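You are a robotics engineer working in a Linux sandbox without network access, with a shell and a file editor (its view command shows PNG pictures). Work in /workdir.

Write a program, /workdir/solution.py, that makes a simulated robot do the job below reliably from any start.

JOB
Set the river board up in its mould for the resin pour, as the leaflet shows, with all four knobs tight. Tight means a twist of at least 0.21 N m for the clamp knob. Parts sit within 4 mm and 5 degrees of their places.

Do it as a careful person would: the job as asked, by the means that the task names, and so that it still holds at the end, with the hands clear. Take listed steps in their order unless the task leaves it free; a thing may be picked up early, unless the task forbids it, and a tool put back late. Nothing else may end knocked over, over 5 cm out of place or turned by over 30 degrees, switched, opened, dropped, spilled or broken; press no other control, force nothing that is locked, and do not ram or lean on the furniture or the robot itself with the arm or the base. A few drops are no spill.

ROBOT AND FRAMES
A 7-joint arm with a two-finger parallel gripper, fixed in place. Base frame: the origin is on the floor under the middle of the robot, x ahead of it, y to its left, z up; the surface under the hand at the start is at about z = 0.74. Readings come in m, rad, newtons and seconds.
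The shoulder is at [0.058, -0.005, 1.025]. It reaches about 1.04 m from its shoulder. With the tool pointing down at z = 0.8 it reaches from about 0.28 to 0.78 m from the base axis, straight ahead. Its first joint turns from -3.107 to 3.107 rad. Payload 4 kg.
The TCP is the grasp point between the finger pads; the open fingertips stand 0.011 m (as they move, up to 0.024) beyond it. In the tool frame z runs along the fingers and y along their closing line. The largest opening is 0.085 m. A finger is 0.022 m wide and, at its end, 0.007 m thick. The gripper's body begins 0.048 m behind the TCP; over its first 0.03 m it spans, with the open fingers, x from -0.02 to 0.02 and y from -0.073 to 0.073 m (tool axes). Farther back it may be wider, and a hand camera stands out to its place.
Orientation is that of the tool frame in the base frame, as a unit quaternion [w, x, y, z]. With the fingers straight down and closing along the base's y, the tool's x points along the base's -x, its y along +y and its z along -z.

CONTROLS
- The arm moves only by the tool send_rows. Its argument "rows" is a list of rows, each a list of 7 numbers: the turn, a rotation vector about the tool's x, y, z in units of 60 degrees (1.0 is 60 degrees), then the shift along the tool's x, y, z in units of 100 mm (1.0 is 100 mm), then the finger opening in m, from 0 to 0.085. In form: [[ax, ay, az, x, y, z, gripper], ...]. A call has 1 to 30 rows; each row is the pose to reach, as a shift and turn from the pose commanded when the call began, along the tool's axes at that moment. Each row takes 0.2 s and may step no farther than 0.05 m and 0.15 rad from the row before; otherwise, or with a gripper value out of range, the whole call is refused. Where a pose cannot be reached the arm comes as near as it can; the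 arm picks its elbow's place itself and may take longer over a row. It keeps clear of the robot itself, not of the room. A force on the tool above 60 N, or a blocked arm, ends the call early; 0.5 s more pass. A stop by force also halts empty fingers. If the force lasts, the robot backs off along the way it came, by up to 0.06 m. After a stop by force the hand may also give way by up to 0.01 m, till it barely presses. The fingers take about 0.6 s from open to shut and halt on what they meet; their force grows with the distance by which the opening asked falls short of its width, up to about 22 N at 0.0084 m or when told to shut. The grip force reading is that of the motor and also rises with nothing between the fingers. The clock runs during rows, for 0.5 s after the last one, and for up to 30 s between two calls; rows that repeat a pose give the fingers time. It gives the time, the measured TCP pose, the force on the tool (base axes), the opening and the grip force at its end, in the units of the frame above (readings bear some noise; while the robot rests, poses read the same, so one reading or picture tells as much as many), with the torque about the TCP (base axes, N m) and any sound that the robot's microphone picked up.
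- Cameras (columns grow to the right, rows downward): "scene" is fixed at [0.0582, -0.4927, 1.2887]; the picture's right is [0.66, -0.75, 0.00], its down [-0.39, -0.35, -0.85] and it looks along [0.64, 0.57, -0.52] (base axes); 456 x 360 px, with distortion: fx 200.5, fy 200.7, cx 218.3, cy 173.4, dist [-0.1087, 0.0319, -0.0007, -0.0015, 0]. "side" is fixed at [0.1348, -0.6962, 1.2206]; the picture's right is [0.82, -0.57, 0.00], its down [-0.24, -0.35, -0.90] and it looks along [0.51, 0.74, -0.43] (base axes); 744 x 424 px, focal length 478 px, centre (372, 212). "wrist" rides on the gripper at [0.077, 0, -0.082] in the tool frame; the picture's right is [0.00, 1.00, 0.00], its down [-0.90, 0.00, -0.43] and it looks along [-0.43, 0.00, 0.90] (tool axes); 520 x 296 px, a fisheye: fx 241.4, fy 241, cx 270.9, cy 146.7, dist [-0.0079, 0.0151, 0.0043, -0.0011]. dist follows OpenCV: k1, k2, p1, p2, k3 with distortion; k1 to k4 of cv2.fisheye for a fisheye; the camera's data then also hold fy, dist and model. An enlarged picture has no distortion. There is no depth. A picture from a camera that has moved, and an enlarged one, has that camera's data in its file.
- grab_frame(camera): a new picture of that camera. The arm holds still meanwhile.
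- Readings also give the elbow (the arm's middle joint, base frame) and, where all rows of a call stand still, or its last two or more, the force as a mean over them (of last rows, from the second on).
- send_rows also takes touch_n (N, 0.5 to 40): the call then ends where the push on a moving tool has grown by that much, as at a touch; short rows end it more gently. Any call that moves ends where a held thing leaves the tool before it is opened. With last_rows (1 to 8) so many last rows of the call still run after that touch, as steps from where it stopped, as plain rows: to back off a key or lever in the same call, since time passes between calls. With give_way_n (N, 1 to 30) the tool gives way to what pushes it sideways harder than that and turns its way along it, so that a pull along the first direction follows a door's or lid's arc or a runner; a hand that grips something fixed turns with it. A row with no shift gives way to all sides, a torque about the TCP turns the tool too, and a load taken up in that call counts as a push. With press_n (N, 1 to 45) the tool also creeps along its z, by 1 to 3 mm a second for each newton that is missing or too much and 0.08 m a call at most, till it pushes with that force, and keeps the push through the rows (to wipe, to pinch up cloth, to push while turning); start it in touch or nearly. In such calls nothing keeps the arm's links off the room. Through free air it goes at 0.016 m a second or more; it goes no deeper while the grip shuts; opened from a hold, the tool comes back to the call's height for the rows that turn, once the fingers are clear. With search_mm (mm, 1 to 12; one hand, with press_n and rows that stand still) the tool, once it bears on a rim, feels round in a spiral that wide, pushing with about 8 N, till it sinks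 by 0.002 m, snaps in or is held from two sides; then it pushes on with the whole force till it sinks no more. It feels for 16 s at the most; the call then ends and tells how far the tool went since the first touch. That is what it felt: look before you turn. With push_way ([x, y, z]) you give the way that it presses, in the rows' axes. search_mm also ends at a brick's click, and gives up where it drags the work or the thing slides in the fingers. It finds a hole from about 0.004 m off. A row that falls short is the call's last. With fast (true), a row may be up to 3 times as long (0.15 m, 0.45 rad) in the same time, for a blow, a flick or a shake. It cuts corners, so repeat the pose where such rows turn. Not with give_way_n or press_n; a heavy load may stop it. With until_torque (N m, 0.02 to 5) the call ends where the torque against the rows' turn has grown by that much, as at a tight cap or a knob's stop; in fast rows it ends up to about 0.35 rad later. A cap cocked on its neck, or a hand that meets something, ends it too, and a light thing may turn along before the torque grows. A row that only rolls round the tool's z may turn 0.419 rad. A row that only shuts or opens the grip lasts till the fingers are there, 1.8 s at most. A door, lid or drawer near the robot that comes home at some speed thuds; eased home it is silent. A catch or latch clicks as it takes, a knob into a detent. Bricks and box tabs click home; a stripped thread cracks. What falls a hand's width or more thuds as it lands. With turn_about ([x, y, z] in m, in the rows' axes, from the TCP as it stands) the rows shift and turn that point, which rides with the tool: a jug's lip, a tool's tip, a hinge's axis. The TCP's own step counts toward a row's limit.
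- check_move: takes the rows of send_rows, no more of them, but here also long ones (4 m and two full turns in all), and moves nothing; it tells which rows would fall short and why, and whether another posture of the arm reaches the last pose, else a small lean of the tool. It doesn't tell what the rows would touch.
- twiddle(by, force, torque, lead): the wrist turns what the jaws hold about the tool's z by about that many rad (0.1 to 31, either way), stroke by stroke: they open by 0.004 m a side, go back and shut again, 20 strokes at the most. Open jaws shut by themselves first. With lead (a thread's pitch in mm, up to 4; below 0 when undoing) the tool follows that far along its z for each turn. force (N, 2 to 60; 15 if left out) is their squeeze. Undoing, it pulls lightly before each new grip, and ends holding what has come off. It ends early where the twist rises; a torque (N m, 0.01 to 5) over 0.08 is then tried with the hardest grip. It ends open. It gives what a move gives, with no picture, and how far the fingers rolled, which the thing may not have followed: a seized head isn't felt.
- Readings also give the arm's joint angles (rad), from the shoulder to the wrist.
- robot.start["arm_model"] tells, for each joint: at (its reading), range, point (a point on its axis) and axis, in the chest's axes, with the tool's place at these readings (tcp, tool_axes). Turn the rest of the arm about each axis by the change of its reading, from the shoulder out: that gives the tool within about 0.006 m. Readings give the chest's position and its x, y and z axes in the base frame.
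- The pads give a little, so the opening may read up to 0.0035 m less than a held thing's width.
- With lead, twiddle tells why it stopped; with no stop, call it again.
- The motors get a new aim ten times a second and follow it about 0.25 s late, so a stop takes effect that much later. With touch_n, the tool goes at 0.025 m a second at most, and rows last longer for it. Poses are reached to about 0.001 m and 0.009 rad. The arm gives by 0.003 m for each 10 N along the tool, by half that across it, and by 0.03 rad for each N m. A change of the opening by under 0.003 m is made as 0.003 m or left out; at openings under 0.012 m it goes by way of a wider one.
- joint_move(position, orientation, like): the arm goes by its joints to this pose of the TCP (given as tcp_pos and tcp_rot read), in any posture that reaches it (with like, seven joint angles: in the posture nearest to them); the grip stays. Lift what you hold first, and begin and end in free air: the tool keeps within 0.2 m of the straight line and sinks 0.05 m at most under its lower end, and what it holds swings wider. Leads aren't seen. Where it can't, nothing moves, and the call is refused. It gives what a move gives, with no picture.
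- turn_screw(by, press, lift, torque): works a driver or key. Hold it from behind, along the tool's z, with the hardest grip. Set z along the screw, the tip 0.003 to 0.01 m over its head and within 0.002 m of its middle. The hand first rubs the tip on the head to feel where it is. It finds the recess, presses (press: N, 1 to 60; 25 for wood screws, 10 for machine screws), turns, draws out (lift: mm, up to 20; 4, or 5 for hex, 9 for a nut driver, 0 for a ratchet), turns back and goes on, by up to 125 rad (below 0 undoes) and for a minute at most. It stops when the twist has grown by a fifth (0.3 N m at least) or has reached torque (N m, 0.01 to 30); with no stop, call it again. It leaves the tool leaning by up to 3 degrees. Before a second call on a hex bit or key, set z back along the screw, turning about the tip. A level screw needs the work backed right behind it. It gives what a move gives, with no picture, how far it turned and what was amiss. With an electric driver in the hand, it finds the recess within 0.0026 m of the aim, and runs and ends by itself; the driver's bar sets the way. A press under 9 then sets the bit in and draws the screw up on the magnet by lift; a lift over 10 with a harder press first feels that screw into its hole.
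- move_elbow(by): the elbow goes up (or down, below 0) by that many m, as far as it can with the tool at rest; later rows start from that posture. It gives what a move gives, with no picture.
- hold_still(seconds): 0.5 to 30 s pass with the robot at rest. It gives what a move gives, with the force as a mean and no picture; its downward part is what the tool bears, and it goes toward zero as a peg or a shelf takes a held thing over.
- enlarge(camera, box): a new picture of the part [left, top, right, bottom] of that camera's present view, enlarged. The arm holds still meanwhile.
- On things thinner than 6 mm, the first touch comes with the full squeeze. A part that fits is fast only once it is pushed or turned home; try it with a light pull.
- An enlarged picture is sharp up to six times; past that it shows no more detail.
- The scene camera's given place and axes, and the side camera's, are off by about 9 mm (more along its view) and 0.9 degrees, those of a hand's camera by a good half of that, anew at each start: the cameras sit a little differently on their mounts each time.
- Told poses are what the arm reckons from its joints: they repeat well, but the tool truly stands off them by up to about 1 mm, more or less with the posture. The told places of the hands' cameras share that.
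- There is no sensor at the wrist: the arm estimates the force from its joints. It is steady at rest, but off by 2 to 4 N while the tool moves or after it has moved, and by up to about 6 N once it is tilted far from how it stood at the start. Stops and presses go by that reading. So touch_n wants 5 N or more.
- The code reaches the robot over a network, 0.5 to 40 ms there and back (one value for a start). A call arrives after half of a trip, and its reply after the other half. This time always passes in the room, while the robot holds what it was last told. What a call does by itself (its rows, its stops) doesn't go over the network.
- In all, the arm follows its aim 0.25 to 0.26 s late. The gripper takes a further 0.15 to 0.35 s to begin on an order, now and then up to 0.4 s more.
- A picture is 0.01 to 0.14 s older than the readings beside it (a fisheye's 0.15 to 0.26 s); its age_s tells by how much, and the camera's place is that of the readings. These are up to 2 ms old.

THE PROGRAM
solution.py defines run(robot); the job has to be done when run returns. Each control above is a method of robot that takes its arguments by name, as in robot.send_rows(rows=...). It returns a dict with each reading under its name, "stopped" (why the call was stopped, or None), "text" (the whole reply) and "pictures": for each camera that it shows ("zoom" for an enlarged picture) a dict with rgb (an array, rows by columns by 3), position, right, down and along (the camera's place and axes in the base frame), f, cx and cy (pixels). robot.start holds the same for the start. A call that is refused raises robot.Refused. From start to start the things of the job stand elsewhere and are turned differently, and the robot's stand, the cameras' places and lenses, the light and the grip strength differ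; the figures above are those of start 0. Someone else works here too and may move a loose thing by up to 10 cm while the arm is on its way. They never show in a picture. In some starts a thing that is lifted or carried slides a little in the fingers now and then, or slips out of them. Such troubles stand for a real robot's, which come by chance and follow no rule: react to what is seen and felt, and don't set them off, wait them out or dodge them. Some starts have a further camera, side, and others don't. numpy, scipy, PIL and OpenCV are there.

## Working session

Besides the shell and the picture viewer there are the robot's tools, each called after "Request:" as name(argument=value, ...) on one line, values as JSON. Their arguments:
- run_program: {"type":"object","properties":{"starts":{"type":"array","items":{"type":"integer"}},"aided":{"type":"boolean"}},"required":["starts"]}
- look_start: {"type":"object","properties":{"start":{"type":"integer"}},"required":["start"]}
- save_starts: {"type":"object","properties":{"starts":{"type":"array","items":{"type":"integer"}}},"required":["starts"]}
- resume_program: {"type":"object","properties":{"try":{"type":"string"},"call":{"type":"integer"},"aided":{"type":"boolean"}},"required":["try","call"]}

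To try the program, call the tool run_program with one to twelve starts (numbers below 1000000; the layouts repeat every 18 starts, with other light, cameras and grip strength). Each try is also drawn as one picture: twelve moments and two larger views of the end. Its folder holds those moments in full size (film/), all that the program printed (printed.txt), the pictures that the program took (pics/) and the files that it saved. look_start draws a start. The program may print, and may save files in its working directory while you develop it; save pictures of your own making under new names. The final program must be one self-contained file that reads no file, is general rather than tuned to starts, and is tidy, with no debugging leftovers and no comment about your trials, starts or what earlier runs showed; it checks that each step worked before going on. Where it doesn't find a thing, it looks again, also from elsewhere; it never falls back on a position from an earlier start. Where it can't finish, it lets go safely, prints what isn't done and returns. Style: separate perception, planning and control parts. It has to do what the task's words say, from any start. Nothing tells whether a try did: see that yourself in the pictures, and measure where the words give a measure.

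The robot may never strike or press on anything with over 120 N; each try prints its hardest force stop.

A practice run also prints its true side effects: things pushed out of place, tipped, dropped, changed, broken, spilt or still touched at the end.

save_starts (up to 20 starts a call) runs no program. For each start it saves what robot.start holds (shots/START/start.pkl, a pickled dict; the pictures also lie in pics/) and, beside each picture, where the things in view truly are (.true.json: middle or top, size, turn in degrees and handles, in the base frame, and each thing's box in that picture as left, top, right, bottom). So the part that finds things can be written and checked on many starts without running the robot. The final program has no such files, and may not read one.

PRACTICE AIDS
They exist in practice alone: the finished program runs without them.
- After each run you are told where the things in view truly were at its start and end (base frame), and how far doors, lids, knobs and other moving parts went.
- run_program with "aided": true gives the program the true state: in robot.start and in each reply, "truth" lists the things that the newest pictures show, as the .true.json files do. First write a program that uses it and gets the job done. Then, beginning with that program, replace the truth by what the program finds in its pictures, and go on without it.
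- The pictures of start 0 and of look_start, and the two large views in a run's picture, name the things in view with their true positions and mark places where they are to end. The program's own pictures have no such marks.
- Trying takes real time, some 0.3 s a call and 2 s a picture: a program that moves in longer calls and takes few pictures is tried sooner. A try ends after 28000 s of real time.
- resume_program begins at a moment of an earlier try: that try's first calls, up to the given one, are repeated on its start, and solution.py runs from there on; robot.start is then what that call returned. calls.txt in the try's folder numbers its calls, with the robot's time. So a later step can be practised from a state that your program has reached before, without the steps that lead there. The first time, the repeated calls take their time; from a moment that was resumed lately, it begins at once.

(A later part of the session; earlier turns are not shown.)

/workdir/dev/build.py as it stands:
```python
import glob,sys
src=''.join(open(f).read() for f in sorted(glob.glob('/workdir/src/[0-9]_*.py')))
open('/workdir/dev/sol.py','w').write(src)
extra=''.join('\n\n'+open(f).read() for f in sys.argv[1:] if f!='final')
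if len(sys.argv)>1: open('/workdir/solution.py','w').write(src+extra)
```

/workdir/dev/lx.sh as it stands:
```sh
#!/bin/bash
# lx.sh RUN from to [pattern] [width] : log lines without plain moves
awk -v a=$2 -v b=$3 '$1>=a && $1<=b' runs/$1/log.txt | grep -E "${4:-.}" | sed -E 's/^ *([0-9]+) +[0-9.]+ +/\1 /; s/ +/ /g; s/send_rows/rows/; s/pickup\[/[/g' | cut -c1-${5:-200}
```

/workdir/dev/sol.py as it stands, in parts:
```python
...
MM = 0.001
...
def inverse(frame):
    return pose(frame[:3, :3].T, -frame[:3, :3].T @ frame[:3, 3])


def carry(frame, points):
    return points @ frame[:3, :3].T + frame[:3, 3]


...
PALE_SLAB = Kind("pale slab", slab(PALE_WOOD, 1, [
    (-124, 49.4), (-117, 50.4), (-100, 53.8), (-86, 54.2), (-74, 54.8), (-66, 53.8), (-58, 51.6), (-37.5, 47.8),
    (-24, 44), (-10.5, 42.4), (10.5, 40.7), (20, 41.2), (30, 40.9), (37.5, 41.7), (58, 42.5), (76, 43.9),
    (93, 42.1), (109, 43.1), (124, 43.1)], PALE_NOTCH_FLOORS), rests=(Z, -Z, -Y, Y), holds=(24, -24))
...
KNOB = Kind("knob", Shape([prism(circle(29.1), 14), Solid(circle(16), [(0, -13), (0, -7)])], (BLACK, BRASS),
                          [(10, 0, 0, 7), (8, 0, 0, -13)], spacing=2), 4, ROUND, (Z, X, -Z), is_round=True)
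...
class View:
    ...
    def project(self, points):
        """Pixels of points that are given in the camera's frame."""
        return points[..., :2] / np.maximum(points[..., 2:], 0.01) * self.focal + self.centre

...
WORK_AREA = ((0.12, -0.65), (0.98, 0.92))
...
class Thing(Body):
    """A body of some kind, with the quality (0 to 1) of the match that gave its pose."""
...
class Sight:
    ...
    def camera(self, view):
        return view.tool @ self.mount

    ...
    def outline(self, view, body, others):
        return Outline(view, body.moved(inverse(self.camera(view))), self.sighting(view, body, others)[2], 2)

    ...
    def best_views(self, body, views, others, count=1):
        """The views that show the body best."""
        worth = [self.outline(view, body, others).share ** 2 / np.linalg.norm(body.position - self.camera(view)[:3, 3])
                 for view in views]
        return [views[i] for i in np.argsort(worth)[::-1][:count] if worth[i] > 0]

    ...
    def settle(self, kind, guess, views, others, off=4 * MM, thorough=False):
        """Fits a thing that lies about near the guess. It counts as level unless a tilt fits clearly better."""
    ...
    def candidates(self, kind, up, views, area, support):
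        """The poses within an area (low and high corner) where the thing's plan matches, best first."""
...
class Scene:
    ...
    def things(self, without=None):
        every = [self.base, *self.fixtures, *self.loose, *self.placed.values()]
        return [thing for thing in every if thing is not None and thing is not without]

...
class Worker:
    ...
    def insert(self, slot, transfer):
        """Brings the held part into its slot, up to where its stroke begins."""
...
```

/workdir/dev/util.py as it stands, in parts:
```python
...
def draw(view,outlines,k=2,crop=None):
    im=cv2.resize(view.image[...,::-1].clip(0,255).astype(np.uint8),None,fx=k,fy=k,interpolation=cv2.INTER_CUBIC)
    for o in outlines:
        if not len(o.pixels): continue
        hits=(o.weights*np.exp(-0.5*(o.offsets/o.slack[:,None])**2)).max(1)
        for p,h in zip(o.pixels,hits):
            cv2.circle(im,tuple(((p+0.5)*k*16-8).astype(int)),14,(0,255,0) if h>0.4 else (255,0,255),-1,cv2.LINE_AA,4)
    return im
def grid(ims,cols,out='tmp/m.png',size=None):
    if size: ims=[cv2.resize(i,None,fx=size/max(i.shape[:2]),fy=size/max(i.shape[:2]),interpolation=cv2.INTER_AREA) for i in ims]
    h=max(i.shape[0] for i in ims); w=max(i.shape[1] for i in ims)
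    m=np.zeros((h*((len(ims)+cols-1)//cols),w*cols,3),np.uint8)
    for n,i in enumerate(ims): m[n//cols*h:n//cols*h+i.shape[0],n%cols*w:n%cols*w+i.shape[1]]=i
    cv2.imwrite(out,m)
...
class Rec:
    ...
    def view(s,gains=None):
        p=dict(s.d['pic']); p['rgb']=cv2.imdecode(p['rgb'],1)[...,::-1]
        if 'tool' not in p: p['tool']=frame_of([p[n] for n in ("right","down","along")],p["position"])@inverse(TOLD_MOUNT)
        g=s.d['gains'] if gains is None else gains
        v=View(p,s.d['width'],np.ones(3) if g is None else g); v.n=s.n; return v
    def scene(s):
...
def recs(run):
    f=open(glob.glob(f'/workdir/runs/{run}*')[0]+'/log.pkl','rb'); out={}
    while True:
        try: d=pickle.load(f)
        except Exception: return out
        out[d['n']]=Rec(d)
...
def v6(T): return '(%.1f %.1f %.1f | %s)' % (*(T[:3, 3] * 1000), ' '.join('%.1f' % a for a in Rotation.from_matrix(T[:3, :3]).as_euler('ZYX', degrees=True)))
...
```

View /workdir/tmp/m.png

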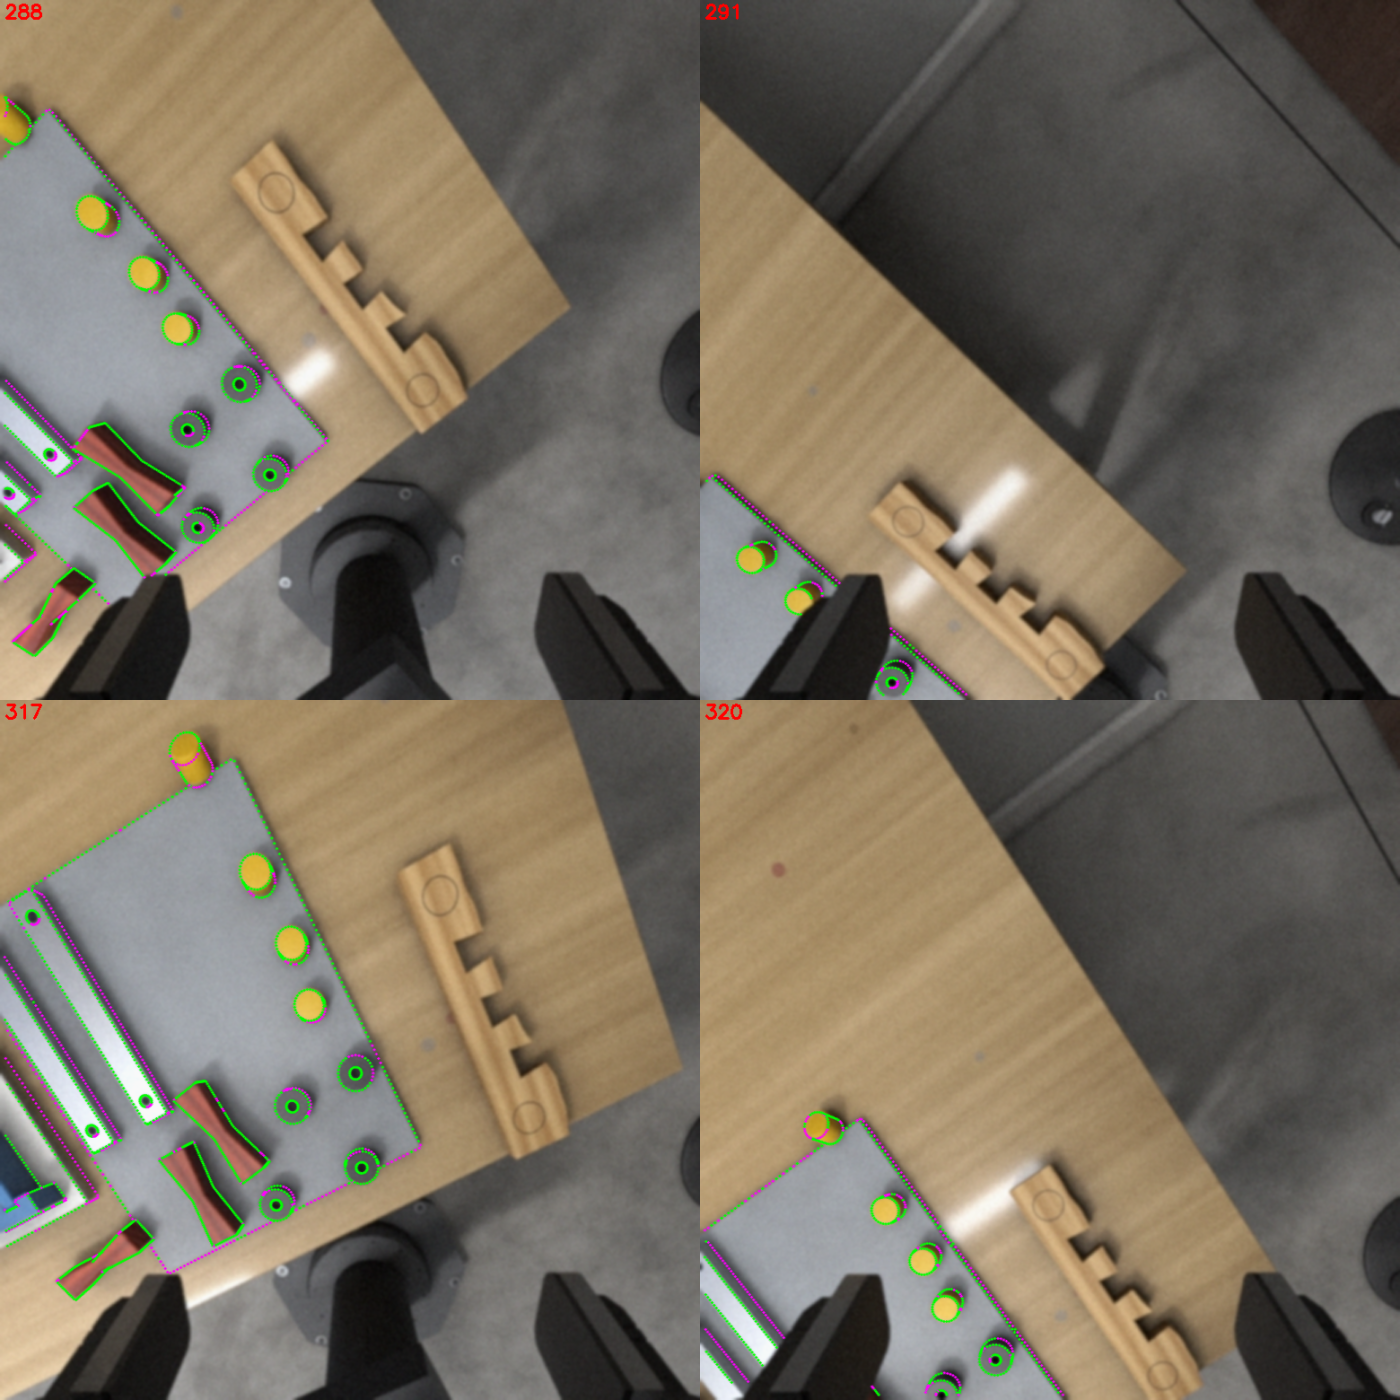

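```bash
cd /workdir && sed -n 246,280p src/4_sight.py; grep -h "left the tool" runs/0[2-4]*/log.txt | cut -c1-150 | head -40
```

```text
    def search(self, kind, views, area, others, count, supports=(4 * MM,), shunned=()):
        """Up to count things of a kind, apart from the others and from the shunned finds, best first."""
        found, taken = [], [thing for thing in (*others, *shunned) if thing.kind not in TRAYS]

        def fits(guesses, thorough=False):
            for guess in guesses:
                body = Thing(kind.shape, guess, kind)
                known = [thing for thing in others + found if thing.kind in KIT and thing.quality > GOOD]
                if self.is_borne(body, others, 0.012) and not any(body.overlaps(other) for other in known):
                    seeing = self.best_views(body, views, others, 1 if self.mount is TOLD_MOUNT else 3)
                    if seeing:
                        yield self.settle(kind, guess, seeing, others, thorough=thorough)

        for support, up in itertools.product(supports, kind.rests):
            guesses = self.candidates(kind, up, views, area, self.table + support)
            for tried, thing in enumerate(itertools.islice(fits(guesses), 2 * count + 2 + 6 // len(supports))):
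                found.append(thing)
                if tried > count and len(distinct(found, taken, GOOD)) >= count:
                    break
            if len(distinct(found, taken, GOOD)) >= count:
                break
        else:
            poor = [thing.pose for thing in distinct(found, taken, 0.1)[:count + 2] if thing.quality <= GOOD]
            found += list(fits(poor, thorough=True))
        return distinct(found, taken)[:count]

    def search_fixture(self, kinds, count, support, views, others):
        """Large things on the table that come in these kinds. Their edges are faint or partly
        covered, so a poor match will do."""
        found = []
        for guess in self.candidates(kinds[0], kinds[0].rests[0], views, WORK_AREA, self.table + support)[:count + 3]:
            seeing = self.best_views(Body(kinds[0].shape, guess), views, others, 4)
            for kind, off in itertools.product(kinds if seeing else (), (4 * MM, 12 * MM)):
                rough = self.refine(kind, guess, seeing, others, (off, off, 1e-6, 1e-6, 1e-6, 4 * off))
                found.append(self.refine(kind, rough.pose, seeing, others, (3 * MM, 3 * MM, 1e-6, 1e-6, 1e-6, 0.01)))
 224  411.8    . send_rows 5  (590.8 -259.7 840.1 | -1.7 0.4 179.4) w0.0 F [-0.2 -0.1 -0.3] q [0.2 1.2 1.1 0.5] stopped in row 5: the held thing left 
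 246  435.1    . send_rows 5  (590.4 -260.3 830.6 | -1.3 0.3 179.4) w0.0 F [-0.7 -0.3 -0.1] q [0.2 1.2 1.  0.5] stopped in row 5: the held thing left 
 577  885.8    . send_rows 6  (504.4 -39.4 893.2 | -1.1 0.4 -178.6) w0.0 F [ 0.1 -0.4  0.6] q [0.4 1.7 1.  0.3] stopped in row 5: the held thing left 
 108  198.2    . send_rows 5  (629.8 -137.5 833.3 | 0.2 0.2 -180.0) w0.0 F [-1.  -1.1 -1.3] q [0.2 1.3 1.  0.3] stopped in row 5: the held thing left 
 199  315.3    . send_rows 20  (551.2 279.2 867.1 | -18.1 -0.1 -179.8) w0.0 F [-2.3 -0.2  2.2] q [-0.2  1.3  1.1 -1. ] stopped in row 6: the held thin
 433  607.8    . send_rows 6  (658.9 -39.5 891.9 | -0.7 0.2 -178.7) w0.0 F [-0.4  0.5 -1.4] q [0.2 1.1 1.2 0.2] stopped in row 5: the held thing left 
  45  107.3    . send_rows 5  (440.4 511.8 835.8 | -1.8 0.1 -179.2) w0.0 F [-0.8  0.4  1.2] q [ 0.2  1.   1.2 -0.9] stopped in row 5: the held thing l
  74  148.5    . send_rows 14  (487.8 390.4 881.0 | 16.2 -0.2 -179.2) w0.0 F [ 1.1 -0.2  1.9] q [ 0.1  1.3  1.1 -0.4] stopped in row 3: the held thing
 200  399.1    . send_rows 5  (400.8 639.0 839.2 | -0.1 -0.1 -176.6) w0.0 F [ 2.3 -0.9  1.4] q [ 0.1  0.4  1.4 -1. ] stopped in row 5: the held thing 
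  47  120.2    . send_rows 20  (503.0 578.5 909.4 | 169.4 14.2 -179.5) w0.0 F [-0.1 -0.3  0.7] q [-0.2  0.3  1.6  1.9] stopped in row 4: the held thin
 100  212.6    . send_rows 20  (537.5 -291.3 936.6 | 69.5 32.7 146.8) w0.0 F [-2.   1.1  0.4] q [0.1 2.  0.5 0.4] stopped in row 7: the held thing lef
  47  111.9    . send_rows 20  (501.1 577.7 907.3 | 169.2 13.8 179.5) w0.0 F [-1.3 -2.1 -1.2] q [-0.2  0.4  1.5  1.9] stopped in row 4: the held thing
 361  663.0    . send_rows 20  (444.4 372.5 886.5 | -33.5 0.1 -179.6) w1.6 F [-0.9  0.1  0.1] q [ 0.4  1.4  1.1 -1.1] stopped in row 9: the held thing
 114  208.3    . send_rows 5  (762.3 -185.2 837.9 | -102.0 0.1 -177.1) w0.0 F [-0.2 -1.2  0.2] q [ 0.4  0.4  1.5 -1.4] stopped in row 5: the held thin
 142  244.8    . send_rows 5  (579.1 -242.3 829.0 | -0.1 0.3 179.5) w0.0 F [-0.2  0.  -1.5] q [0.2 1.3 1.  0.5] stopped in row 5: the held thing left 
 208  336.2    . send_rows 5  (735.1 -187.2 825.4 | 78.0 -29.7 176.9) w0.0 F [-1.   0.  -0.4] q [-0.4  0.5  1.5  1.8] stopped in row 5: the held thing
 504  736.3    . send_rows 5  (610.1 -82.5 824.4 | -0.0 -0.1 -179.7) w0.0 F [-2.  -0.6  0.2] q [0.4 1.4 1.  0.4] stopped in row 5: the held thing left
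  91  189.2     . send_rows 6 {'touch_n': 15} (538.3 183.0 983.0 | 88.9 12.1 177.0) w0.0 F [-1.1  0.6  1. ] q [-0.   1.3  1.3  1. ] stopped in row 3: 
 162  303.6    . send_rows 5  (479.8 -88.0 830.8 | 0.2 0.2 179.5) w0.0 F [ 0.6 -0.1  1.4] q [0.3 1.9 0.7 0.4] stopped in row 5: the held thing left th
 940 1830.9    . send_rows 6  (519.3 -341.2 835.2 | -1.0 0.5 179.7) w0.0 F [ 1.  -0.5 -1.7] q [-0.2  1.3  1.   0.5] stopped in row 6: the held thing l
  74  146.6    . send_rows 5  (401.1 512.4 834.3 | -0.1 -0.1 -179.3) w0.0 F [0.  1.  0.1] q [-0.1  1.1  1.1 -1. ] stopped in row 5: the held thing lef
 193  307.9    . send_rows 5  (424.2 313.6 827.4 | 0.2 -0.1 -179.9) w27.9 F [-0.2  0.2  0.2] q [ 0.3  1.7  0.8 -0.5] stopped in row 5: the held thing 
 224  352.6    . send_rows 5  (425.6 314.0 822.9 | 1.1 -0.3 -179.8) w31.3 F [ 0.1 -0.9  0.8] q [ 0.4  1.7  0.8 -0.4] stopped in row 5: the held thing 
  44   99.2    . send_rows 5  (440.6 512.1 839.6 | -1.6 -0.5 -179.4) w0.0 F [ 1.  -1.1 -1.9] q [ 0.   1.   1.2 -1. ] stopped in row 5: the held thing 
 526  794.6    . send_rows 5  (509.4 -182.8 822.7 | -0.2 0.0 -175.8) w0.0 F [ 1.  -0.2 -0.9] q [-0.4  1.6  0.9  0.2] stopped in row 5: the held thing 
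  75  151.3    . send_rows 5  (569.4 515.2 838.9 | -11.3 -0.1 -177.7) w0.0 F [0.4 1.4 0.7] q [-0.   0.4  1.5 -1. ] stopped in row 5: the held thing le
 331  531.0    . send_rows 9  (525.6 376.5 820.2 | 78.6 -44.4 -143.1) w0.0 F [0.4 1.3 0.1] q [-0.5  1.   1.3  1.5] stopped in row 4: the held thing le
 270  574.4    . send_rows 5  (483.8 -314.9 826.6 | -1.4 -0.2 179.8) w21.7 F [ 2.   0.7 -2.1] q [0.1 1.5 0.9 0.7] stopped in row 5: the held thing lef
```

```bash
cd /workdir && cp -r src tmp/src_040b 2>/dev/null; cat dev/util.py; cat dev/hook.py | head -120
```

```text
import os,sys,pickle,json,time,glob
os.system('python /workdir/dev/build.py')
sys.path.insert(0,'/workdir/dev')
from sol import *
np.set_printoptions(precision=3,suppress=True,linewidth=200)
def draw(view,outlines,k=2,crop=None):
    im=cv2.resize(view.image[...,::-1].clip(0,255).astype(np.uint8),None,fx=k,fy=k,interpolation=cv2.INTER_CUBIC)
    for o in outlines:
        if not len(o.pixels): continue
        hits=(o.weights*np.exp(-0.5*(o.offsets/o.slack[:,None])**2)).max(1)
        for p,h in zip(o.pixels,hits):
            cv2.circle(im,tuple(((p+0.5)*k*16-8).astype(int)),14,(0,255,0) if h>0.4 else (255,0,255),-1,cv2.LINE_AA,4)
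    return im
def grid(ims,cols,out='tmp/m.png',size=None):
    if size: ims=[cv2.resize(i,None,fx=size/max(i.shape[:2]),fy=size/max(i.shape[:2]),interpolation=cv2.INTER_AREA) for i in ims]
    h=max(i.shape[0] for i in ims); w=max(i.shape[1] for i in ims)
    m=np.zeros((h*((len(ims)+cols-1)//cols),w*cols,3),np.uint8)
    for n,i in enumerate(ims): m[n//cols*h:n//cols*h+i.shape[0],n%cols*w:n%cols*w+i.shape[1]]=i
    cv2.imwrite(out,m)
def truth(s):
    d={}
    for f in glob.glob(f'/workdir/shots/{s%18}/pics/*.true.json'):
        for t in json.load(open(f))['things']: d[tuple(t['centre'])]=t
    return list(d.values())
def vec(T): return np.r_[T[:3,3],rotation_vector(T)]*1000
def load010(s):
    res=pickle.load(open('/workdir/tmp/mounts.pkl','rb'))
    res[6]=(TOLD_MOUNT@spin(np.array([7.4,3.3,-7.0])*1e-3,np.array([4.8,0.3,-10.7])*1e-3),spin(-90*DEG*Z,(0.48,0.08,0.76)))
    log=pickle.load(open(f'/workdir/runs/010_start{s}/log.pkl','rb'))
    return res[s][0],res[s][1],log
def loadpic(f):
    c=json.load(open(f[:-4]+'.json')); c['rgb']=cv2.imread(f)[...,::-1].copy()
    return c

def views010(log,tag='s'):
    g=white_balance([l['pic'] for l in log if l['tag']=='s'])
    return [View(l['pic'],l['width'],g) for l in log if l['tag']==tag]

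KINDS={k.name:k for k in (BASE,LEAFLET,*KIT)}
class Rec:
    "one logged picture, with the scene as it was known just before it"
    def __init__(s,d):
        s.d=d; s.n=d['n']; s.truth=d['truth']
    def view(s,gains=None):
        p=dict(s.d['pic']); p['rgb']=cv2.imdecode(p['rgb'],1)[...,::-1]
        if 'tool' not in p: p['tool']=frame_of([p[n] for n in ("right","down","along")],p["position"])@inverse(TOLD_MOUNT)
        g=s.d['gains'] if gains is None else gains
        v=View(p,s.d['width'],np.ones(3) if g is None else g); v.n=s.n; return v
    def scene(s):
        sc=Scene(); sc.sight.mount=s.d['mount']; sc.sight.table=s.d['table']; sc.sight.top=s.d['top']; sc.held=None
        slots=list(itertools.chain(*STEPS.values()))
        for tag,name,P,q,w in s.d['things']:
            k=KINDS.get(name) or min(TRAYS,key=lambda k:abs(k.shape.size[1]-w)); t=Thing(k.shape,P.copy(),k,q)
            if k is BASE: sc.base=t
            elif tag=='fix': sc.fixtures.append(t)
            elif tag=='loose': sc.loose.append(t)
            elif tag=='held': sc.held=t
            else: sc.placed[min((x for x in slots if x.kind is k),key=lambda x:np.linalg.norm((sc.base.pose@x.pose)[:3,3]-P[:3,3]))]=t
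        return sc
def recs(run):
    f=open(glob.glob(f'/workdir/runs/{run}*')[0]+'/log.pkl','rb'); out={}
    while True:
        try: d=pickle.load(f)
        except Exception: return out
        out[d['n']]=Rec(d)
def show(sc,v,things=None,k=1.5,label=''):
    allt=sc.things()+([Thing(sc.held.shape,v.tool@sc.held.pose,sc.held.kind)] if sc.held else [])
    O=[sc.sight.outline(v,t,allt) for t in (allt if things is None else things)]
    im=draw(v,O,k); cv2.putText(im,f'{v.n} {label}',(5,20),0,0.7,(0,0,255),2); return im
def v6(T): return '(%.1f %.1f %.1f | %s)' % (*(T[:3, 3] * 1000), ' '.join('%.1f' % a for a in Rotation.from_matrix(T[:3, :3]).as_euler('ZYX', degrees=True)))
def hover(R,n,k=1.5):
    "redo the hover measurement on picture n"
    v=R[n].view(); sc=R[n].scene(); sc.held=sc.sight.in_hand(sc.held,v); return sc,v
import pickle as _pk, time as _tm, traceback as _tb, builtins as _bi
import warnings; warnings.simplefilter('ignore'); np.set_printoptions(precision=3, suppress=True, linewidth=250)
_real_run = run
_D = dict(pics=[], clock=0, n=0, depth=0, truth=None)
def _v(T):
    return '(%.1f %.1f %.1f | %s)' % (*(T[:3, 3] * 1000), ' '.join('%.1f' % a for a in Rotation.from_matrix(T[:3, :3]).as_euler('ZYX', degrees=True)))
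def _s(a):
    if type(a) is Body: return 'body'
    if isinstance(a, Thing): return f'{a.kind.name}{_v(a.pose)}q{a.quality:.2f}'
    if isinstance(a, np.ndarray): return _v(a) if a.shape == (4, 4) else str(a)
    if isinstance(a, Slot): return f'slot {a.kind.name}{(a.pose[:2,3]*1000).round()}'
    if isinstance(a, Kind): return a.name
    if isinstance(a, View): return f'v{getattr(a,"n","?")}'
    if isinstance(a, Pickup): return f'pickup[{_v(a.tool)} w{a.grasp.width*1000:.1f} b{a.grasp.bite*1000:.0f} o{a.opening*1000:.1f} c{a.cost:.2f}]'
    if isinstance(a, Drag): return f'drag[{_v(a.tool)} {(a.stroke*1000).round()}]'
    if isinstance(a, Transfer): return f'transfer[{_s(a.pickup)} goal{_v(a.goal)} o{a.opening*1000:.1f} c{a.cost:.2f}]'
    if isinstance(a, (list, tuple)): return '[' + ' '.join(_s(x) for x in a[:8]) + ']'
    if isinstance(a, float): return '%.4f' % a
    return str(a)[:200]
def _log(*a):
    print(f'{_D["n"]:4d} {_D["clock"]:6.1f}', ' ' * _D['depth'], *a, file=_D['f'], flush=True)
def _wrap(cls, name, enter=False):
    f = getattr(cls, name)
    def g(self, *a, **k):
        t = _tm.process_time()
        if enter: _log('>', name, _s(a), k or '')
        _D['depth'] += 1
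        try: r = f(self, *a, **k)
        except Setback as e:
            _D['depth'] -= 1; _log('!', name, e); raise
        _D['depth'] -= 1
        if (not enter or name in ('lower', 'work_in')) and not (name == 'check_slot' and _D['n'] < 30 and r.quality < 0.3): _log('<', name, '' if enter or name in ('in_hand', 'calibrate') else _s(a[0]), '->', _s(r), '%.1fs' % (_tm.process_time() - t) if _tm.process_time() - t > 1 else '')
        return r
    setattr(cls, name, g)
class _Spy:
    def __init__(s, robot): s._r = robot; s.start = robot.start; s.Refused = robot.Refused
    def __getattr__(s, name):
        def f(**k):
            _D['n'] += 1
            r = getattr(s._r, name)(**k)
            _D['clock'] = r.get('clock', _D['clock']); _D['truth'] = r.get('truth', _D['truth'])
            if name not in ('hold_still', 'enlarge', 'check_move'):
                T = pose(Rotation.from_quat(np.roll(r['tcp_rot'], -1)).as_matrix(), r['tcp_pos'])
                _log('.', name, len(k.get('rows', [])), {a: b for a, b in k.items() if a not in ('rows', 'position', 'orientation', 'like', 'push_way')} or '', _v(T), 'w%.1f' % (r['width'] * 1000), 'F', np.round(r['contact_force'], 1), 'q', np.round(r['joint angles'], 1)[[2, 3, 5, 6]], (r['stopped'] or '').replace('the force on the tool changed by as much as was asked; the commanded pose now lies on the row\'s line, as far along as the tool got', 'TOUCH'), r['text'].replace('\n', ' | ') if name == 'twiddle' or 'search_mm' in k or 'sound' in r['text'].lower() or 'heard' in r['text'].lower() else '')
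            return r
        return f
_ap = Arm.picture
def _picture(self, box):
    p = _ap(self, box); p['n'] = _D['n']; _snap(p); return p
Arm.picture = _picture
def _snap(r):
    w = _D['job'].worker; sc = w.scene; p = dict(r)
    p['rgb'] = cv2.imencode('.png', p['rgb'][..., ::-1])[1]
    st = lambda t, tag: (tag, t.kind.name, t.pose.copy(), t.quality, float(t.shape.size[1]))
    _pk.dump(dict(start=_D.pop('start', None), n=_D['n'], pic=p, width=w.arm.width, gains=w.gains, mount=w.sight.mount, table=w.sight.table, top=w.sight.top, truth=r.get('truth'), joints=w.arm.joints,
                  things=[st(t, 'loose' if t in sc.loose else 'placed' if t in sc.placed.values() else 'fix') for t in sc.things()] + ([st(w.held, 'held')] if w.held else [])), _D['p']); _D['p'].flush()
_vi = View.__init__
def _vinit(self, picture, *a): _vi(self, picture, *a); self.n = picture.get('n')
View.__init__ = _vinit
for _c, _ns in ((Worker, 'unwind explore survey inspect look_at_mould pick drag insert set_down put_aside let_go lower push_home screw_down release pull leave_jammed straighten work_in'), (Job, 'fill recover retighten clear_away')):
    for _n in _ns.split(): _wrap(_c, _n, True)
for _c, _ns in ((Sight, 'calibrate in_hand search'), (Planner, 'transfer staging drag')):
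    for _n in _ns.split(): _wrap(_c, _n)
_mh = Worker.measure_held
def _measure_held(self, view, **k):
    before = self.held.pose; _mh(self, view, **k); d = self.held.pose @ inverse(before)
    _log('moved', *((self.held.position - before[:3, 3]) * 1000).round(1), *np.degrees(rotation_vector(d)).round(1), '%.2f' % self.held.quality)
Worker.measure_held = _measure_held
_fa = Scene.find_at
def _find_at(self, slot, views):
    r = _fa(self, slot, views)
    if not _D.get('audit') or not self.is_home(slot, r) and slot in self.placed: _log('< find_at' if not _D.get('audit') else 'audit', _s(slot), '->', _s(r))
    return r
Scene.find_at = _find_at
_au = Job.audit
def _audit(job, views):
    self = job.scene
    before = dict(self.placed); b = self.base.pose.copy(); _D['audit'] = True
    try: _au(job, views)
    finally: _D['audit'] = False
    if set(before) != set(self.placed) or apart(b, self.base.pose)[0] > 1e-4: _log('AUDIT lost', _s([s for s in before if s not in self.placed]), 'won', _s([s for s in self.placed if s not in before]), 'base', _s(self.base))
Job.audit = _audit
_mg = Scene.measure_guides
def _measure_guides(self, slot, views, held=()):
    r = _mg(self, slot, views, held)
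    if len(views) == 1: _log('guides', r.round(2))
    return r
Scene.measure_guides = _measure_guides
_rv = Scene.review
def _review(self, views, wanted=None):
    before = list(self.loose); t = _tm.process_time(); _rv(self, views, wanted)
    _log('review', _s(views), _s(wanted), 'gone', _s([b for b in before if b not in self.loose]), '%.1fs' % (_tm.process_time() - t))
Scene.review = _review
def run(robot):
    _D['f'] = open('log.txt', 'w'); _D['p'] = open('log.pkl', 'wb'); t0 = _tm.time()
    _D['start'] = {k: robot.start[k] for k in ('arm_model', 'chest axes', 'chest position')}
    _ji = Job.__init__
    def ji(self, r): _D['job'] = self; _ji(self, r)
    Job.__init__ = ji
    try: _real_run(_Spy(robot))
    except Exception: _log(_tb.format_exc()); print(_tb.format_exc()[-700:])
    print('placed', len(_D['job'].scene.placed), 'clock %.0f real %.0f cpu %.0f' % (_D['clock'], _tm.time() - t0, _tm.process_time()))
```

```bash
cd /workdir && cat > tmp/t_pale.py <<'E'
import sys; sys.path.insert(0,'dev')
from util import *
R=recs('040_start7036')
for ns in ([288,291,295,298,301,304,307],[317,320,323,326,329,332,335]):
    sc=R[[n for n in sorted(R) if n>ns[-1]][0]].scene(); V=[R[n].view() for n in ns]; S=sc.sight
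    C=S.candidates(PALE_SLAB,Z,V,WORK_AREA,S.table+4*MM)
    print(len(C))
    for i,c in enumerate(C[:60]):
        d=np.linalg.norm(c[:2,3]-(0.463,-0.319))
        if i<12 or d<0.03:
            body=Thing(PALE_SLAB.shape,c,PALE_SLAB)
            seeing=S.best_views(body,V,sc.things(),3)
            t=S.settle(PALE_SLAB,c,seeing,sc.things()) if seeing and d<0.03 else None
            print(i,v6(c),'*' if d<0.03 else '', t and (v6(t.pose),round(t.quality,2)))
E
python tmp/t_pale.py
```

```text
60
0 (462.5 -319.0 753.6 | 0.0 0.0 0.0) * ('(463.3 -319.0 749.9 | -0.7 0.0 -0.0)', np.float64(0.53))
1 (550.5 548.9 753.6 | 179.0 0.0 0.0)  None
2 (705.6 282.8 753.6 | 89.5 0.0 0.0)  None
3 (511.2 -319.0 753.6 | 0.0 0.0 0.0)  None
4 (705.6 264.2 753.6 | 89.5 0.0 0.0)  None
5 (705.6 250.4 753.6 | 89.5 0.0 0.0)  None
6 (705.6 201.7 753.6 | 89.5 0.0 0.0)  None
7 (705.6 215.6 753.6 | 89.5 0.0 0.0)  None
8 (416.3 -321.3 753.6 | 0.0 0.0 0.0)  None
9 (367.7 -224.1 753.6 | 89.5 0.0 0.0)  None
10 (828.2 -420.9 753.6 | 179.0 0.0 0.0)  None
11 (557.4 -321.3 753.6 | 0.0 0.0 0.0)  None
25 (488.0 -335.2 753.6 | -174.8 0.0 0.0) * ('(487.7 -332.6 750.2 | -178.0 0.0 0.0)', np.float64(0.16))
60
0 (464.9 -319.0 753.6 | -2.1 0.0 0.0) * ('(463.3 -318.6 750.1 | -0.9 0.0 0.0)', np.float64(0.51))
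1 (814.4 -432.4 753.6 | 179.0 0.0 0.0)  None
2 (754.2 -432.4 753.6 | 179.0 0.0 0.0)  None
3 (793.5 -432.4 753.6 | 179.0 0.0 0.0)  None
4 (550.5 546.6 753.6 | 179.0 0.0 0.0)  None
5 (666.2 -432.4 753.6 | 179.0 0.0 0.0)  None
6 (370.0 -224.1 753.6 | 89.5 0.0 0.0)  None
7 (370.0 -168.6 753.6 | 89.5 0.0 0.0)  None
8 (682.4 -432.4 753.6 | 179.0 0.0 0.0)  None
9 (707.9 215.6 753.6 | 87.4 0.0 0.0)  None
10 (710.2 285.1 753.6 | -89.5 0.0 0.0)  None
11 (710.2 261.9 753.6 | -89.5 0.0 0.0)  None
50 (446.3 -295.9 753.6 | -174.8 0.0 0.0) * ('(444.8 -298.6 750.2 | -174.0 0.0 0.0)', np.float64(0.07))
```

```bash
cd /workdir && grep -n "fill.*slot knob" runs/040_start7021/log.txt | head -3; bash dev/lx.sh 040_start7021 289 420 '[<>!]|review' 2>&1 | cut -c1-230 | head -40; echo ......; bash dev/lx.sh 040_start7021 700 1137 '[<>!]|review' 2>&1 | grep -v "lower\|release\|look_at_mould\|screw_down\|in_hand\|insert" | cut -c1-230 | head -90
```

```text
694: 647 1013.9  > fill [slot knob[95. 79.]] 
736: 686 1274.4  > fill [slot knob[-95.  79.]] 
780: 727 1545.3  > fill [slot knob[ 95. -79.]] 
289 < find_at slot key[-48. -3.] -> key(624.6 80.2 774.0 | 0.6 0.3 1.4)q0.64
289 > fill [slot key[48. 6.]] 
289 > inspect [key(424.2 -127.4 752.7 | 34.1 -0.0 90.0)q0.71 0] 
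295 review [v292 v295] key(424.3 -127.6 753.3 | 34.1 0.0 90.0)q0.80 gone [] 0.1s
295 < staging key(424.3 -127.6 753.3 | 34.1 0.0 90.0)q0.80 -> transfer[[(9.3 16.0 0.0 | 150.0 0.0 -90.0) w30.0 b15 o39.0 c4.93] goal(520.0 360.0 792.0 | 150.0 -90.0 0.0) o40.0 c9.49] 3.0s
295 > pick [key(424.3 -127.6 753.3 | 34.1 0.0 90.0)q0.80 [(9.3 16.0 0.0 | 150.0 0.0 -90.0) w30.0 b15 o39.0 c4.93] [v292 v295]] 
304 > set_down [(520.0 360.0 792.0 | 150.0 -90.0 0.0) 0.0400] 
308 < in_hand -> key(0.2 0.2 18.6 | 179.5 30.2 -90.1)q0.83 
308 > lower [(512.1 346.0 801.5 | -120.9 59.8 179.2) 0.0040] 
311 < lower -> -0.0001 
311 > release [0.0400] 
313 > inspect [key(520.1 360.2 792.0 | -72.2 -89.7 -137.8)q0.83] 
321 review [v318 v321] key(521.1 360.6 792.4 | -88.3 -90.0 -121.8)q0.84 gone [] 0.1s
321 < staging key(521.1 360.6 792.4 | -88.3 -90.0 -121.8)q0.84 -> transfer[[(27.2 0.0 15.7 | 180.0 -60.0 180.0) w24.4 b26 o46.4 c3.96] goal(520.0 400.0 763.0 | -60.0 0.0 0.0) o34.4 c4.47] 
321 > pick [key(521.1 360.6 792.4 | -88.3 -90.0 -121.8)q0.84 [(27.2 0.0 15.7 | 180.0 -60.0 180.0) w24.4 b26 o46.4 c3.96] [v318 v321]] 
329 > set_down [(520.0 400.0 763.0 | -60.0 0.0 0.0) 0.0344] 
331 ! set_down the key slipped out of the fingers
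331 ! fill the key slipped out of the fingers
331 > recover [] 
339 < search key -> [key(460.7 374.7 760.8 | 112.6 0.0 90.0)q0.71] 1.2s
339 > look_at_mould [] 
345 > fill [slot key[48. 6.]] 
345 > inspect [key(460.7 374.7 760.8 | 112.6 0.0 90.0)q0.71 0] 
351 review [v348 v351] key(460.5 374.8 761.3 | 112.6 -0.0 90.1)q0.78 gone [] 0.2s
351 < staging key(460.5 374.8 761.3 | 112.6 -0.0 90.1)q0.78 -> transfer[[(13.1 13.1 0.0 | -45.0 0.0 90.0) w30.0 b18 o52.0 c3.79] goal(520.0 320.0 792.0 | 60.0 -90.0 0.0) o40.0 c8.53] 2.2s
351 > pick [key(460.5 374.8 761.3 | 112.6 -0.0 90.1)q0.78 [(13.1 13.1 0.0 | -45.0 0.0 90.0) w30.0 b18 o52.0 c3.79] [v348 v351]] 
360 > set_down [(520.0 320.0 792.0 | 60.0 -90.0 0.0) 0.0400] 
364 < in_hand -> key(-1.3 0.3 20.0 | -2.0 44.3 -91.3)q0.69 1.2s
364 > lower [(508.4 326.6 806.9 | -31.5 -45.7 -178.0) 0.0040] 
366 < lower -> -0.0026 
366 > release [0.0400] 
368 > inspect [key(520.5 319.5 789.4 | 61.4 -89.6 -1.5)q0.69] 
375 review [v372 v375] key(521.0 320.0 792.8 | -132.9 -89.9 -166.7)q0.80 gone [] 0.2s
375 < staging key(521.0 320.0 792.8 | -132.9 -89.9 -166.7)q0.80 -> transfer[[(20.6 0.0 20.6 | 180.0 -45.0 180.0) w20.2 b19 o42.2 c4.24] goal(520.0 340.0 763.0 | 120.0 0.0 0.0) o30.2 c4.71] 
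375 > pick [key(521.0 320.0 792.8 | -132.9 -89.9 -166.7)q0.80 [(20.6 0.0 20.6 | 180.0 -45.0 180.0) w20.2 b19 o42.2 c4.24] [v372 v375]] 
378 > unwind [] 
389 > set_down [(520.0 340.0 763.0 | 120.0 0.0 0.0) 0.0302] 
393 < in_hand -> key(-0.7 0.1 29.5 | -179.3 44.8 -180.0)q0.74 
393 > lower [(510.0 357.6 784.4 | -59.1 -44.8 179.3) 0.0040] 
395 < lower -> 0.0001 
......
727 < find_at slot knob[-95. 79.] -> knob(707.8 125.2 828.3 | -90.0 -0.9 -0.0)q0.72
727 > fill [slot knob[ 95. -79.]] 
727 > inspect [knob(460.5 -341.7 761.1 | -2.6 -0.0 -0.0)q0.58 0] 
733 review [v730 v733] knob(460.8 -341.5 761.3 | -179.8 -0.1 0.0)q0.77 gone [] 1.9s
733 < transfer knob(460.8 -341.5 761.3 | -179.8 -0.1 0.0)q0.77 -> transfer[[(0.0 0.0 18.6 | 75.0 0.0 180.0) w29.0 b12 o51.0 c0.62] goal(548.7 -64.6 837.5 | -90.1 0.0 0.0) o39.0 c0.62] 
733 > pick [knob(460.8 -341.5 761.3 | -179.8 -0.1 0.0)q0.77 [(0.0 0.0 18.6 | 75.0 0.0 180.0) w29.0 b12 o51.0 c0.62] [v730 v733]] 
769 < find_at slot knob[ 95. -79.] -> knob(549.1 -65.1 828.3 | -90.2 0.0 0.8)q0.67
769 > fill [slot knob[-95. -79.]] 
769 > survey [-4] 
791 review [v772 v775 v778 v781 v784 v787 v791] None gone [] 0.0s
791 < search knob -> [knob(539.1 -453.1 755.5 | -102.5 -90.0 -172.6)q0.50] 13.5s
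791 > inspect [knob(539.1 -453.1 755.5 | -102.5 -90.0 -172.6)q0.50 0] 
797 review [v794 v797] knob(538.9 -452.4 754.4 | -112.5 -90.0 -160.8)q0.50 gone [] 1.6s
797 < staging knob(538.9 -452.4 754.4 | -112.5 -90.0 -160.8)q0.50 -> transfer[[(23.4 13.6 15.6 | -150.0 -60.0 180.0) w27.3 b9 o36.3 c5.48] goal(520.0 -340.0 761.0 | -150.0 0.0 0.0) o37.3 c6.53] 
797 > pick [knob(538.9 -452.4 754.4 | -112.5 -90.0 -160.8)q0.50 [(23.4 13.6 15.6 | -150.0 -60.0 180.0) w27.3 b9 o36.3 c5.48] [v794 v797]] 
804 ! pick the fingers didn't close on the knob
804 ! fill the fingers didn't close on the knob
804 > recover [] 
806 > fill [slot knob[-95. -79.]] 
806 > inspect [knob(538.7 -452.3 754.4 | -95.7 -89.9 -177.7)q0.50 60] 
813 < search knob -> [knob(546.8 -440.2 755.2 | 172.7 -90.0 -177.4)q0.53] 9.2s
813 review [v810 v813] knob(547.2 -440.3 755.1 | -46.5 87.7 -41.6)q0.45 gone [knob(547.2 -440.3 755.1 | -46.5 87.7 -41.6)q0.45] 10.9s
813 > inspect [knob(546.8 -440.2 755.2 | 172.7 -90.0 -177.4)q0.53 0] 
819 < search knob -> [] 3.4s
819 review [v816 v819] knob(546.2 -439.6 755.4 | -6.8 -89.9 2.2)q0.45 gone [knob(546.2 -439.6 755.4 | -6.8 -89.9 2.2)q0.45] 5.1s
819 > survey [8] 
840 review [v822 v825 v828 v831 v834 v837 v840] None gone [] 0.0s
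840 < search knob -> [] 12.5s
846 < find_at slot knob[-95. -79.] -> knob(548.0 129.5 829.3 | -90.0 0.4 -0.6)q0.06
846 < search knob -> [] 30.5s
846 > survey [-12] 
867 review [v849 v852 v855 v858 v861 v864 v867] None gone [] 0.0s
867 < search knob -> [knob(572.6 -83.4 794.5 | 90.5 -90.0 -179.8)q0.53] 16.1s
867 > inspect [knob(572.6 -83.4 794.5 | 90.5 -90.0 -179.8)q0.53 0] 
873 < search knob -> [] 19.7s
873 review [v870 v873] knob(572.2 -88.7 804.3 | 0.9 1.6 96.6)q0.31 gone [knob(572.2 -88.7 804.3 | 0.9 1.6 96.6)q0.31] 21.4s
873 > survey [16] 
894 review [v876 v879 v882 v885 v888 v891 v894] None gone [] 0.0s
894 < search knob -> [knob(546.5 -441.9 754.5 | 171.8 -90.0 -178.0)q0.43] 13.7s
894 ! fill no knob was found
894 > recover [] 
894 > fill [slot knob[-95. -79.]] 
894 > inspect [knob(546.5 -441.9 754.5 | 171.8 -90.0 -178.0)q0.43 0] 
900 < search knob -> [knob(546.3 -439.5 755.2 | -8.3 -89.9 4.2)q0.45] 3.2s
900 review [v897 v900] knob(546.3 -439.5 755.2 | -5.8 -89.9 1.8)q0.45 gone [knob(546.3 -439.5 755.2 | -5.8 -89.9 1.8)q0.45] 4.6s
900 > survey [0] 
921 review [v903 v906 v909 v912 v915 v918 v921] None gone [] 0.0s
921 < search knob -> [] 12.4s
927 < find_at slot knob[-95. -79.] -> knob(548.2 129.4 829.4 | -90.1 0.3 -0.5)q0.06
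927 < search knob -> [] 28.8s
927 > survey [4] 
948 review [v930 v933 v936 v939 v942 v945 v948] None gone [] 0.0s
948 < search knob -> [knob(546.5 -441.4 755.2 | -2.9 -90.0 -3.0)q0.49] 14.0s
948 > inspect [knob(546.5 -441.4 755.2 | -2.9 -90.0 -3.0)q0.49 0] 
955 < search knob -> [knob(546.4 -439.5 755.4 | -5.5 -89.9 1.5)q0.43] 7.6s
955 review [v951 v955] knob(546.4 -439.5 755.4 | -5.0 -89.9 0.9)q0.43 gone [knob(546.4 -439.5 755.4 | -5.0 -89.9 0.9)q0.43] 9.5s
955 > survey [-8] 
976 review [v958 v961 v964 v967 v970 v973 v976] None gone [] 0.0s
976 < search knob -> [] 13.5s
982 < find_at slot knob[-95. -79.] -> knob(550.9 127.1 828.7 | -90.1 -0.1 0.2)q0.05
982 < search knob -> [] 38.4s
982 > survey [12] 
1003 review [v985 v988 v991 v994 v997 v1000 v1003] None gone [] 0.0s
1003 < search knob -> [] 11.7s
1009 < find_at slot knob[-95. -79.] -> knob(548.2 129.1 829.6 | -90.0 0.2 -0.4)q0.06
1009 < search knob -> [knob(572.1 -85.0 798.5 | -3.5 24.6 81.8)q0.42] 33.3s
1009 ! fill no knob was found
1009 > recover [] 
1015 > fill [slot knob[-95. -79.]] 
1015 > survey [-16] 
1038 review [v1018 v1022 v1026 v1029 v1032 v1035 v1038] None gone [] 0.0s
1038 < search knob -> [knob(546.6 -441.5 755.4 | 176.8 -90.0 177.7)q0.48] 17.2s
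1038 > inspect [knob(546.6 -441.5 755.4 | 176.8 -90.0 177.7)q0.48 0] 
1044 review [v1041 v1044] knob(546.1 -439.7 754.5 | -8.2 -89.9 3.6)q0.46 gone [] 1.8s
1044 < staging knob(546.1 -439.7 754.5 | -8.2 -89.9 3.6)q0.46 -> transfer[[(20.4 0.0 11.8 | 180.0 -60.0 180.0) w29.1 b16 o51.1 c4.38] goal(520.0 -280.0 761.0 | 60.0 0.0 0.0) o39.1 c5.72] 
1044 > pick [knob(546.1 -439.7 754.5 | -8.2 -89.9 3.6)q0.46 [(20.4 0.0 11.8 | 180.0 -60.0 180.0) w29.1 b16 o51.1 c4.38] [v1041 v1044]] 
1053 > set_down [(520.0 -280.0 761.0 | 60.0 0.0 0.0) 0.0391] 
1062 > inspect [knob(520.6 -280.1 760.9 | 59.6 0.4 -0.1)q0.75] 
1069 review [v1066 v1069] knob(519.3 -279.5 760.8 | 60.7 0.0 0.0)q0.74 gone [] 1.5s
1069 < transfer knob(519.3 -279.5 760.8 | 60.7 0.0 0.0)q0.74 -> transfer[[(-0.0 0.0 18.6 | 150.0 0.0 180.0) w29.0 b12 o51.0 c0.80] goal(549.1 125.8 837.5 | -135.1 0.0 0.0) o39.0 c0.80] 
1069 > pick [knob(519.3 -279.5 760.8 | 60.7 0.0 0.0)q0.74 [(-0.0 0.0 18.6 | 150.0 0.0 180.0) w29.0 b12 o51.0 c0.80] [v1066 v1069]] 
1105 < find_at slot knob[-95. -79.] -> knob(549.7 125.5 828.6 | -90.1 -0.5 0.2)q0.56
1105 > retighten [] 
```

```bash
cd /workdir && cat > tmp/t_k.py <<'E'
import sys; sys.path.insert(0,'dev')
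from util import *
R=recs('040_start7021'); ns=sorted(R); ims=[]
def crop(n,P,overlay):
    n=min(ns,key=lambda x:abs(x-n)); v=R[n].view(); sc=R[ns[ns.index(n)+1]].scene()
    ks=[t for t in sc.loose if t.kind is KNOB]
    k=5
    im=draw(v,[sc.sight.outline(v,t,sc.things()) for t in ks] if overlay else [],k)
    c=(v.project(carry(inverse(sc.sight.camera(v)),np.array([P])))[0]*k).astype(int)
    h=260; im=cv2.copyMakeBorder(im,h,h,h,h,0); im=im[c[1]:c[1]+2*h,c[0]:c[0]+2*h].copy()
    cv2.putText(im,str(n),(5,20),0,0.7,(0,0,255),2); return im
for n,P in ((794,(.539,-.452,.755)),(797,(.539,-.452,.755)),(801,(.539,-.452,.755)),(1041,(.546,-.44,.755))):
    ims+= [crop(n,P,0)]
for n,P in ((794,(.539,-.452,.755)),(797,(.539,-.452,.755)),(801,(.539,-.452,.755)),(1041,(.546,-.44,.755))):
    ims+= [crop(n,P,1)]
grid(ims,4,size=420)
E
python tmp/t_k.py; bash dev/lx.sh 040_start7021 797 806 | cut -c1-200
```

```text
797 review [v794 v797] knob(538.9 -452.4 754.4 | -112.5 -90.0 -160.8)q0.50 gone [] 1.6s
797 < staging knob(538.9 -452.4 754.4 | -112.5 -90.0 -160.8)q0.50 -> transfer[[(23.4 13.6 15.6 | -150.0 -60.0 180.0) w27.3 b9 o36.3 c5.48] goal(520.0 -340.0 761.0 | -150.0 0.0 0.0) o37.3 c6.53] 
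797 > pick [knob(538.9 -452.4 754.4 | -112.5 -90.0 -160.8)q0.50 [(23.4 13.6 15.6 | -150.0 -60.0 180.0) w27.3 b9 o36.3 c5.48] [v794 v797]] 
798 . rows 1 (467.4 -442.2 872.8 | -43.4 -11.9 -180.0) w36.4 F [ 0.6 1.1 -0.5] q [-0. 1.4 0.8 0.1] 
799 . rows 14 (499.1 -490.8 815.7 | -77.4 25.7 -146.2) w36.4 F [-1. 0.1 1. ] q [-0.2 0.6 1.5 -0.3] 
802 . rows 2 (515.0 -474.2 790.4 | -77.4 25.7 -146.2) w36.4 F [-1.7 0.1 0.9] q [-0.2 0.7 1.4 -0.3] 
803 . rows 5 {'touch_n': 8} (522.7 -466.8 778.2 | -77.4 25.7 -146.2) w36.4 F [-1.6 -0.1 1. ] q [-0.2 0.7 1.4 -0.3] 
804 . rows 1 (522.4 -467.2 778.1 | -77.4 25.7 -146.2) w0.0 F [-2.9 -0.8 -0.6] q [-0.2 0.7 1.4 -0.3] 
804 ! pick the fingers didn't close on the knob
804 ! fill the fingers didn't close on the knob
804 > recover [] 
805 . rows 1 (522.4 -467.2 778.1 | -77.4 25.7 -146.2) w9.9 F [-2.8 -0.6 -0.4] q [-0.2 0.7 1.4 -0.3] 
806 . rows 4 (499.3 -490.9 815.6 | -77.5 25.5 -146.3) w9.9 F [-0.9 -0.8 0.6] q [-0.2 0.6 1.5 -0.3] 
806 > fill [slot knob[-95. -79.]] 
806 > inspect [knob(538.7 -452.3 754.4 | -95.7 -89.9 -177.7)q0.50 60] 
```

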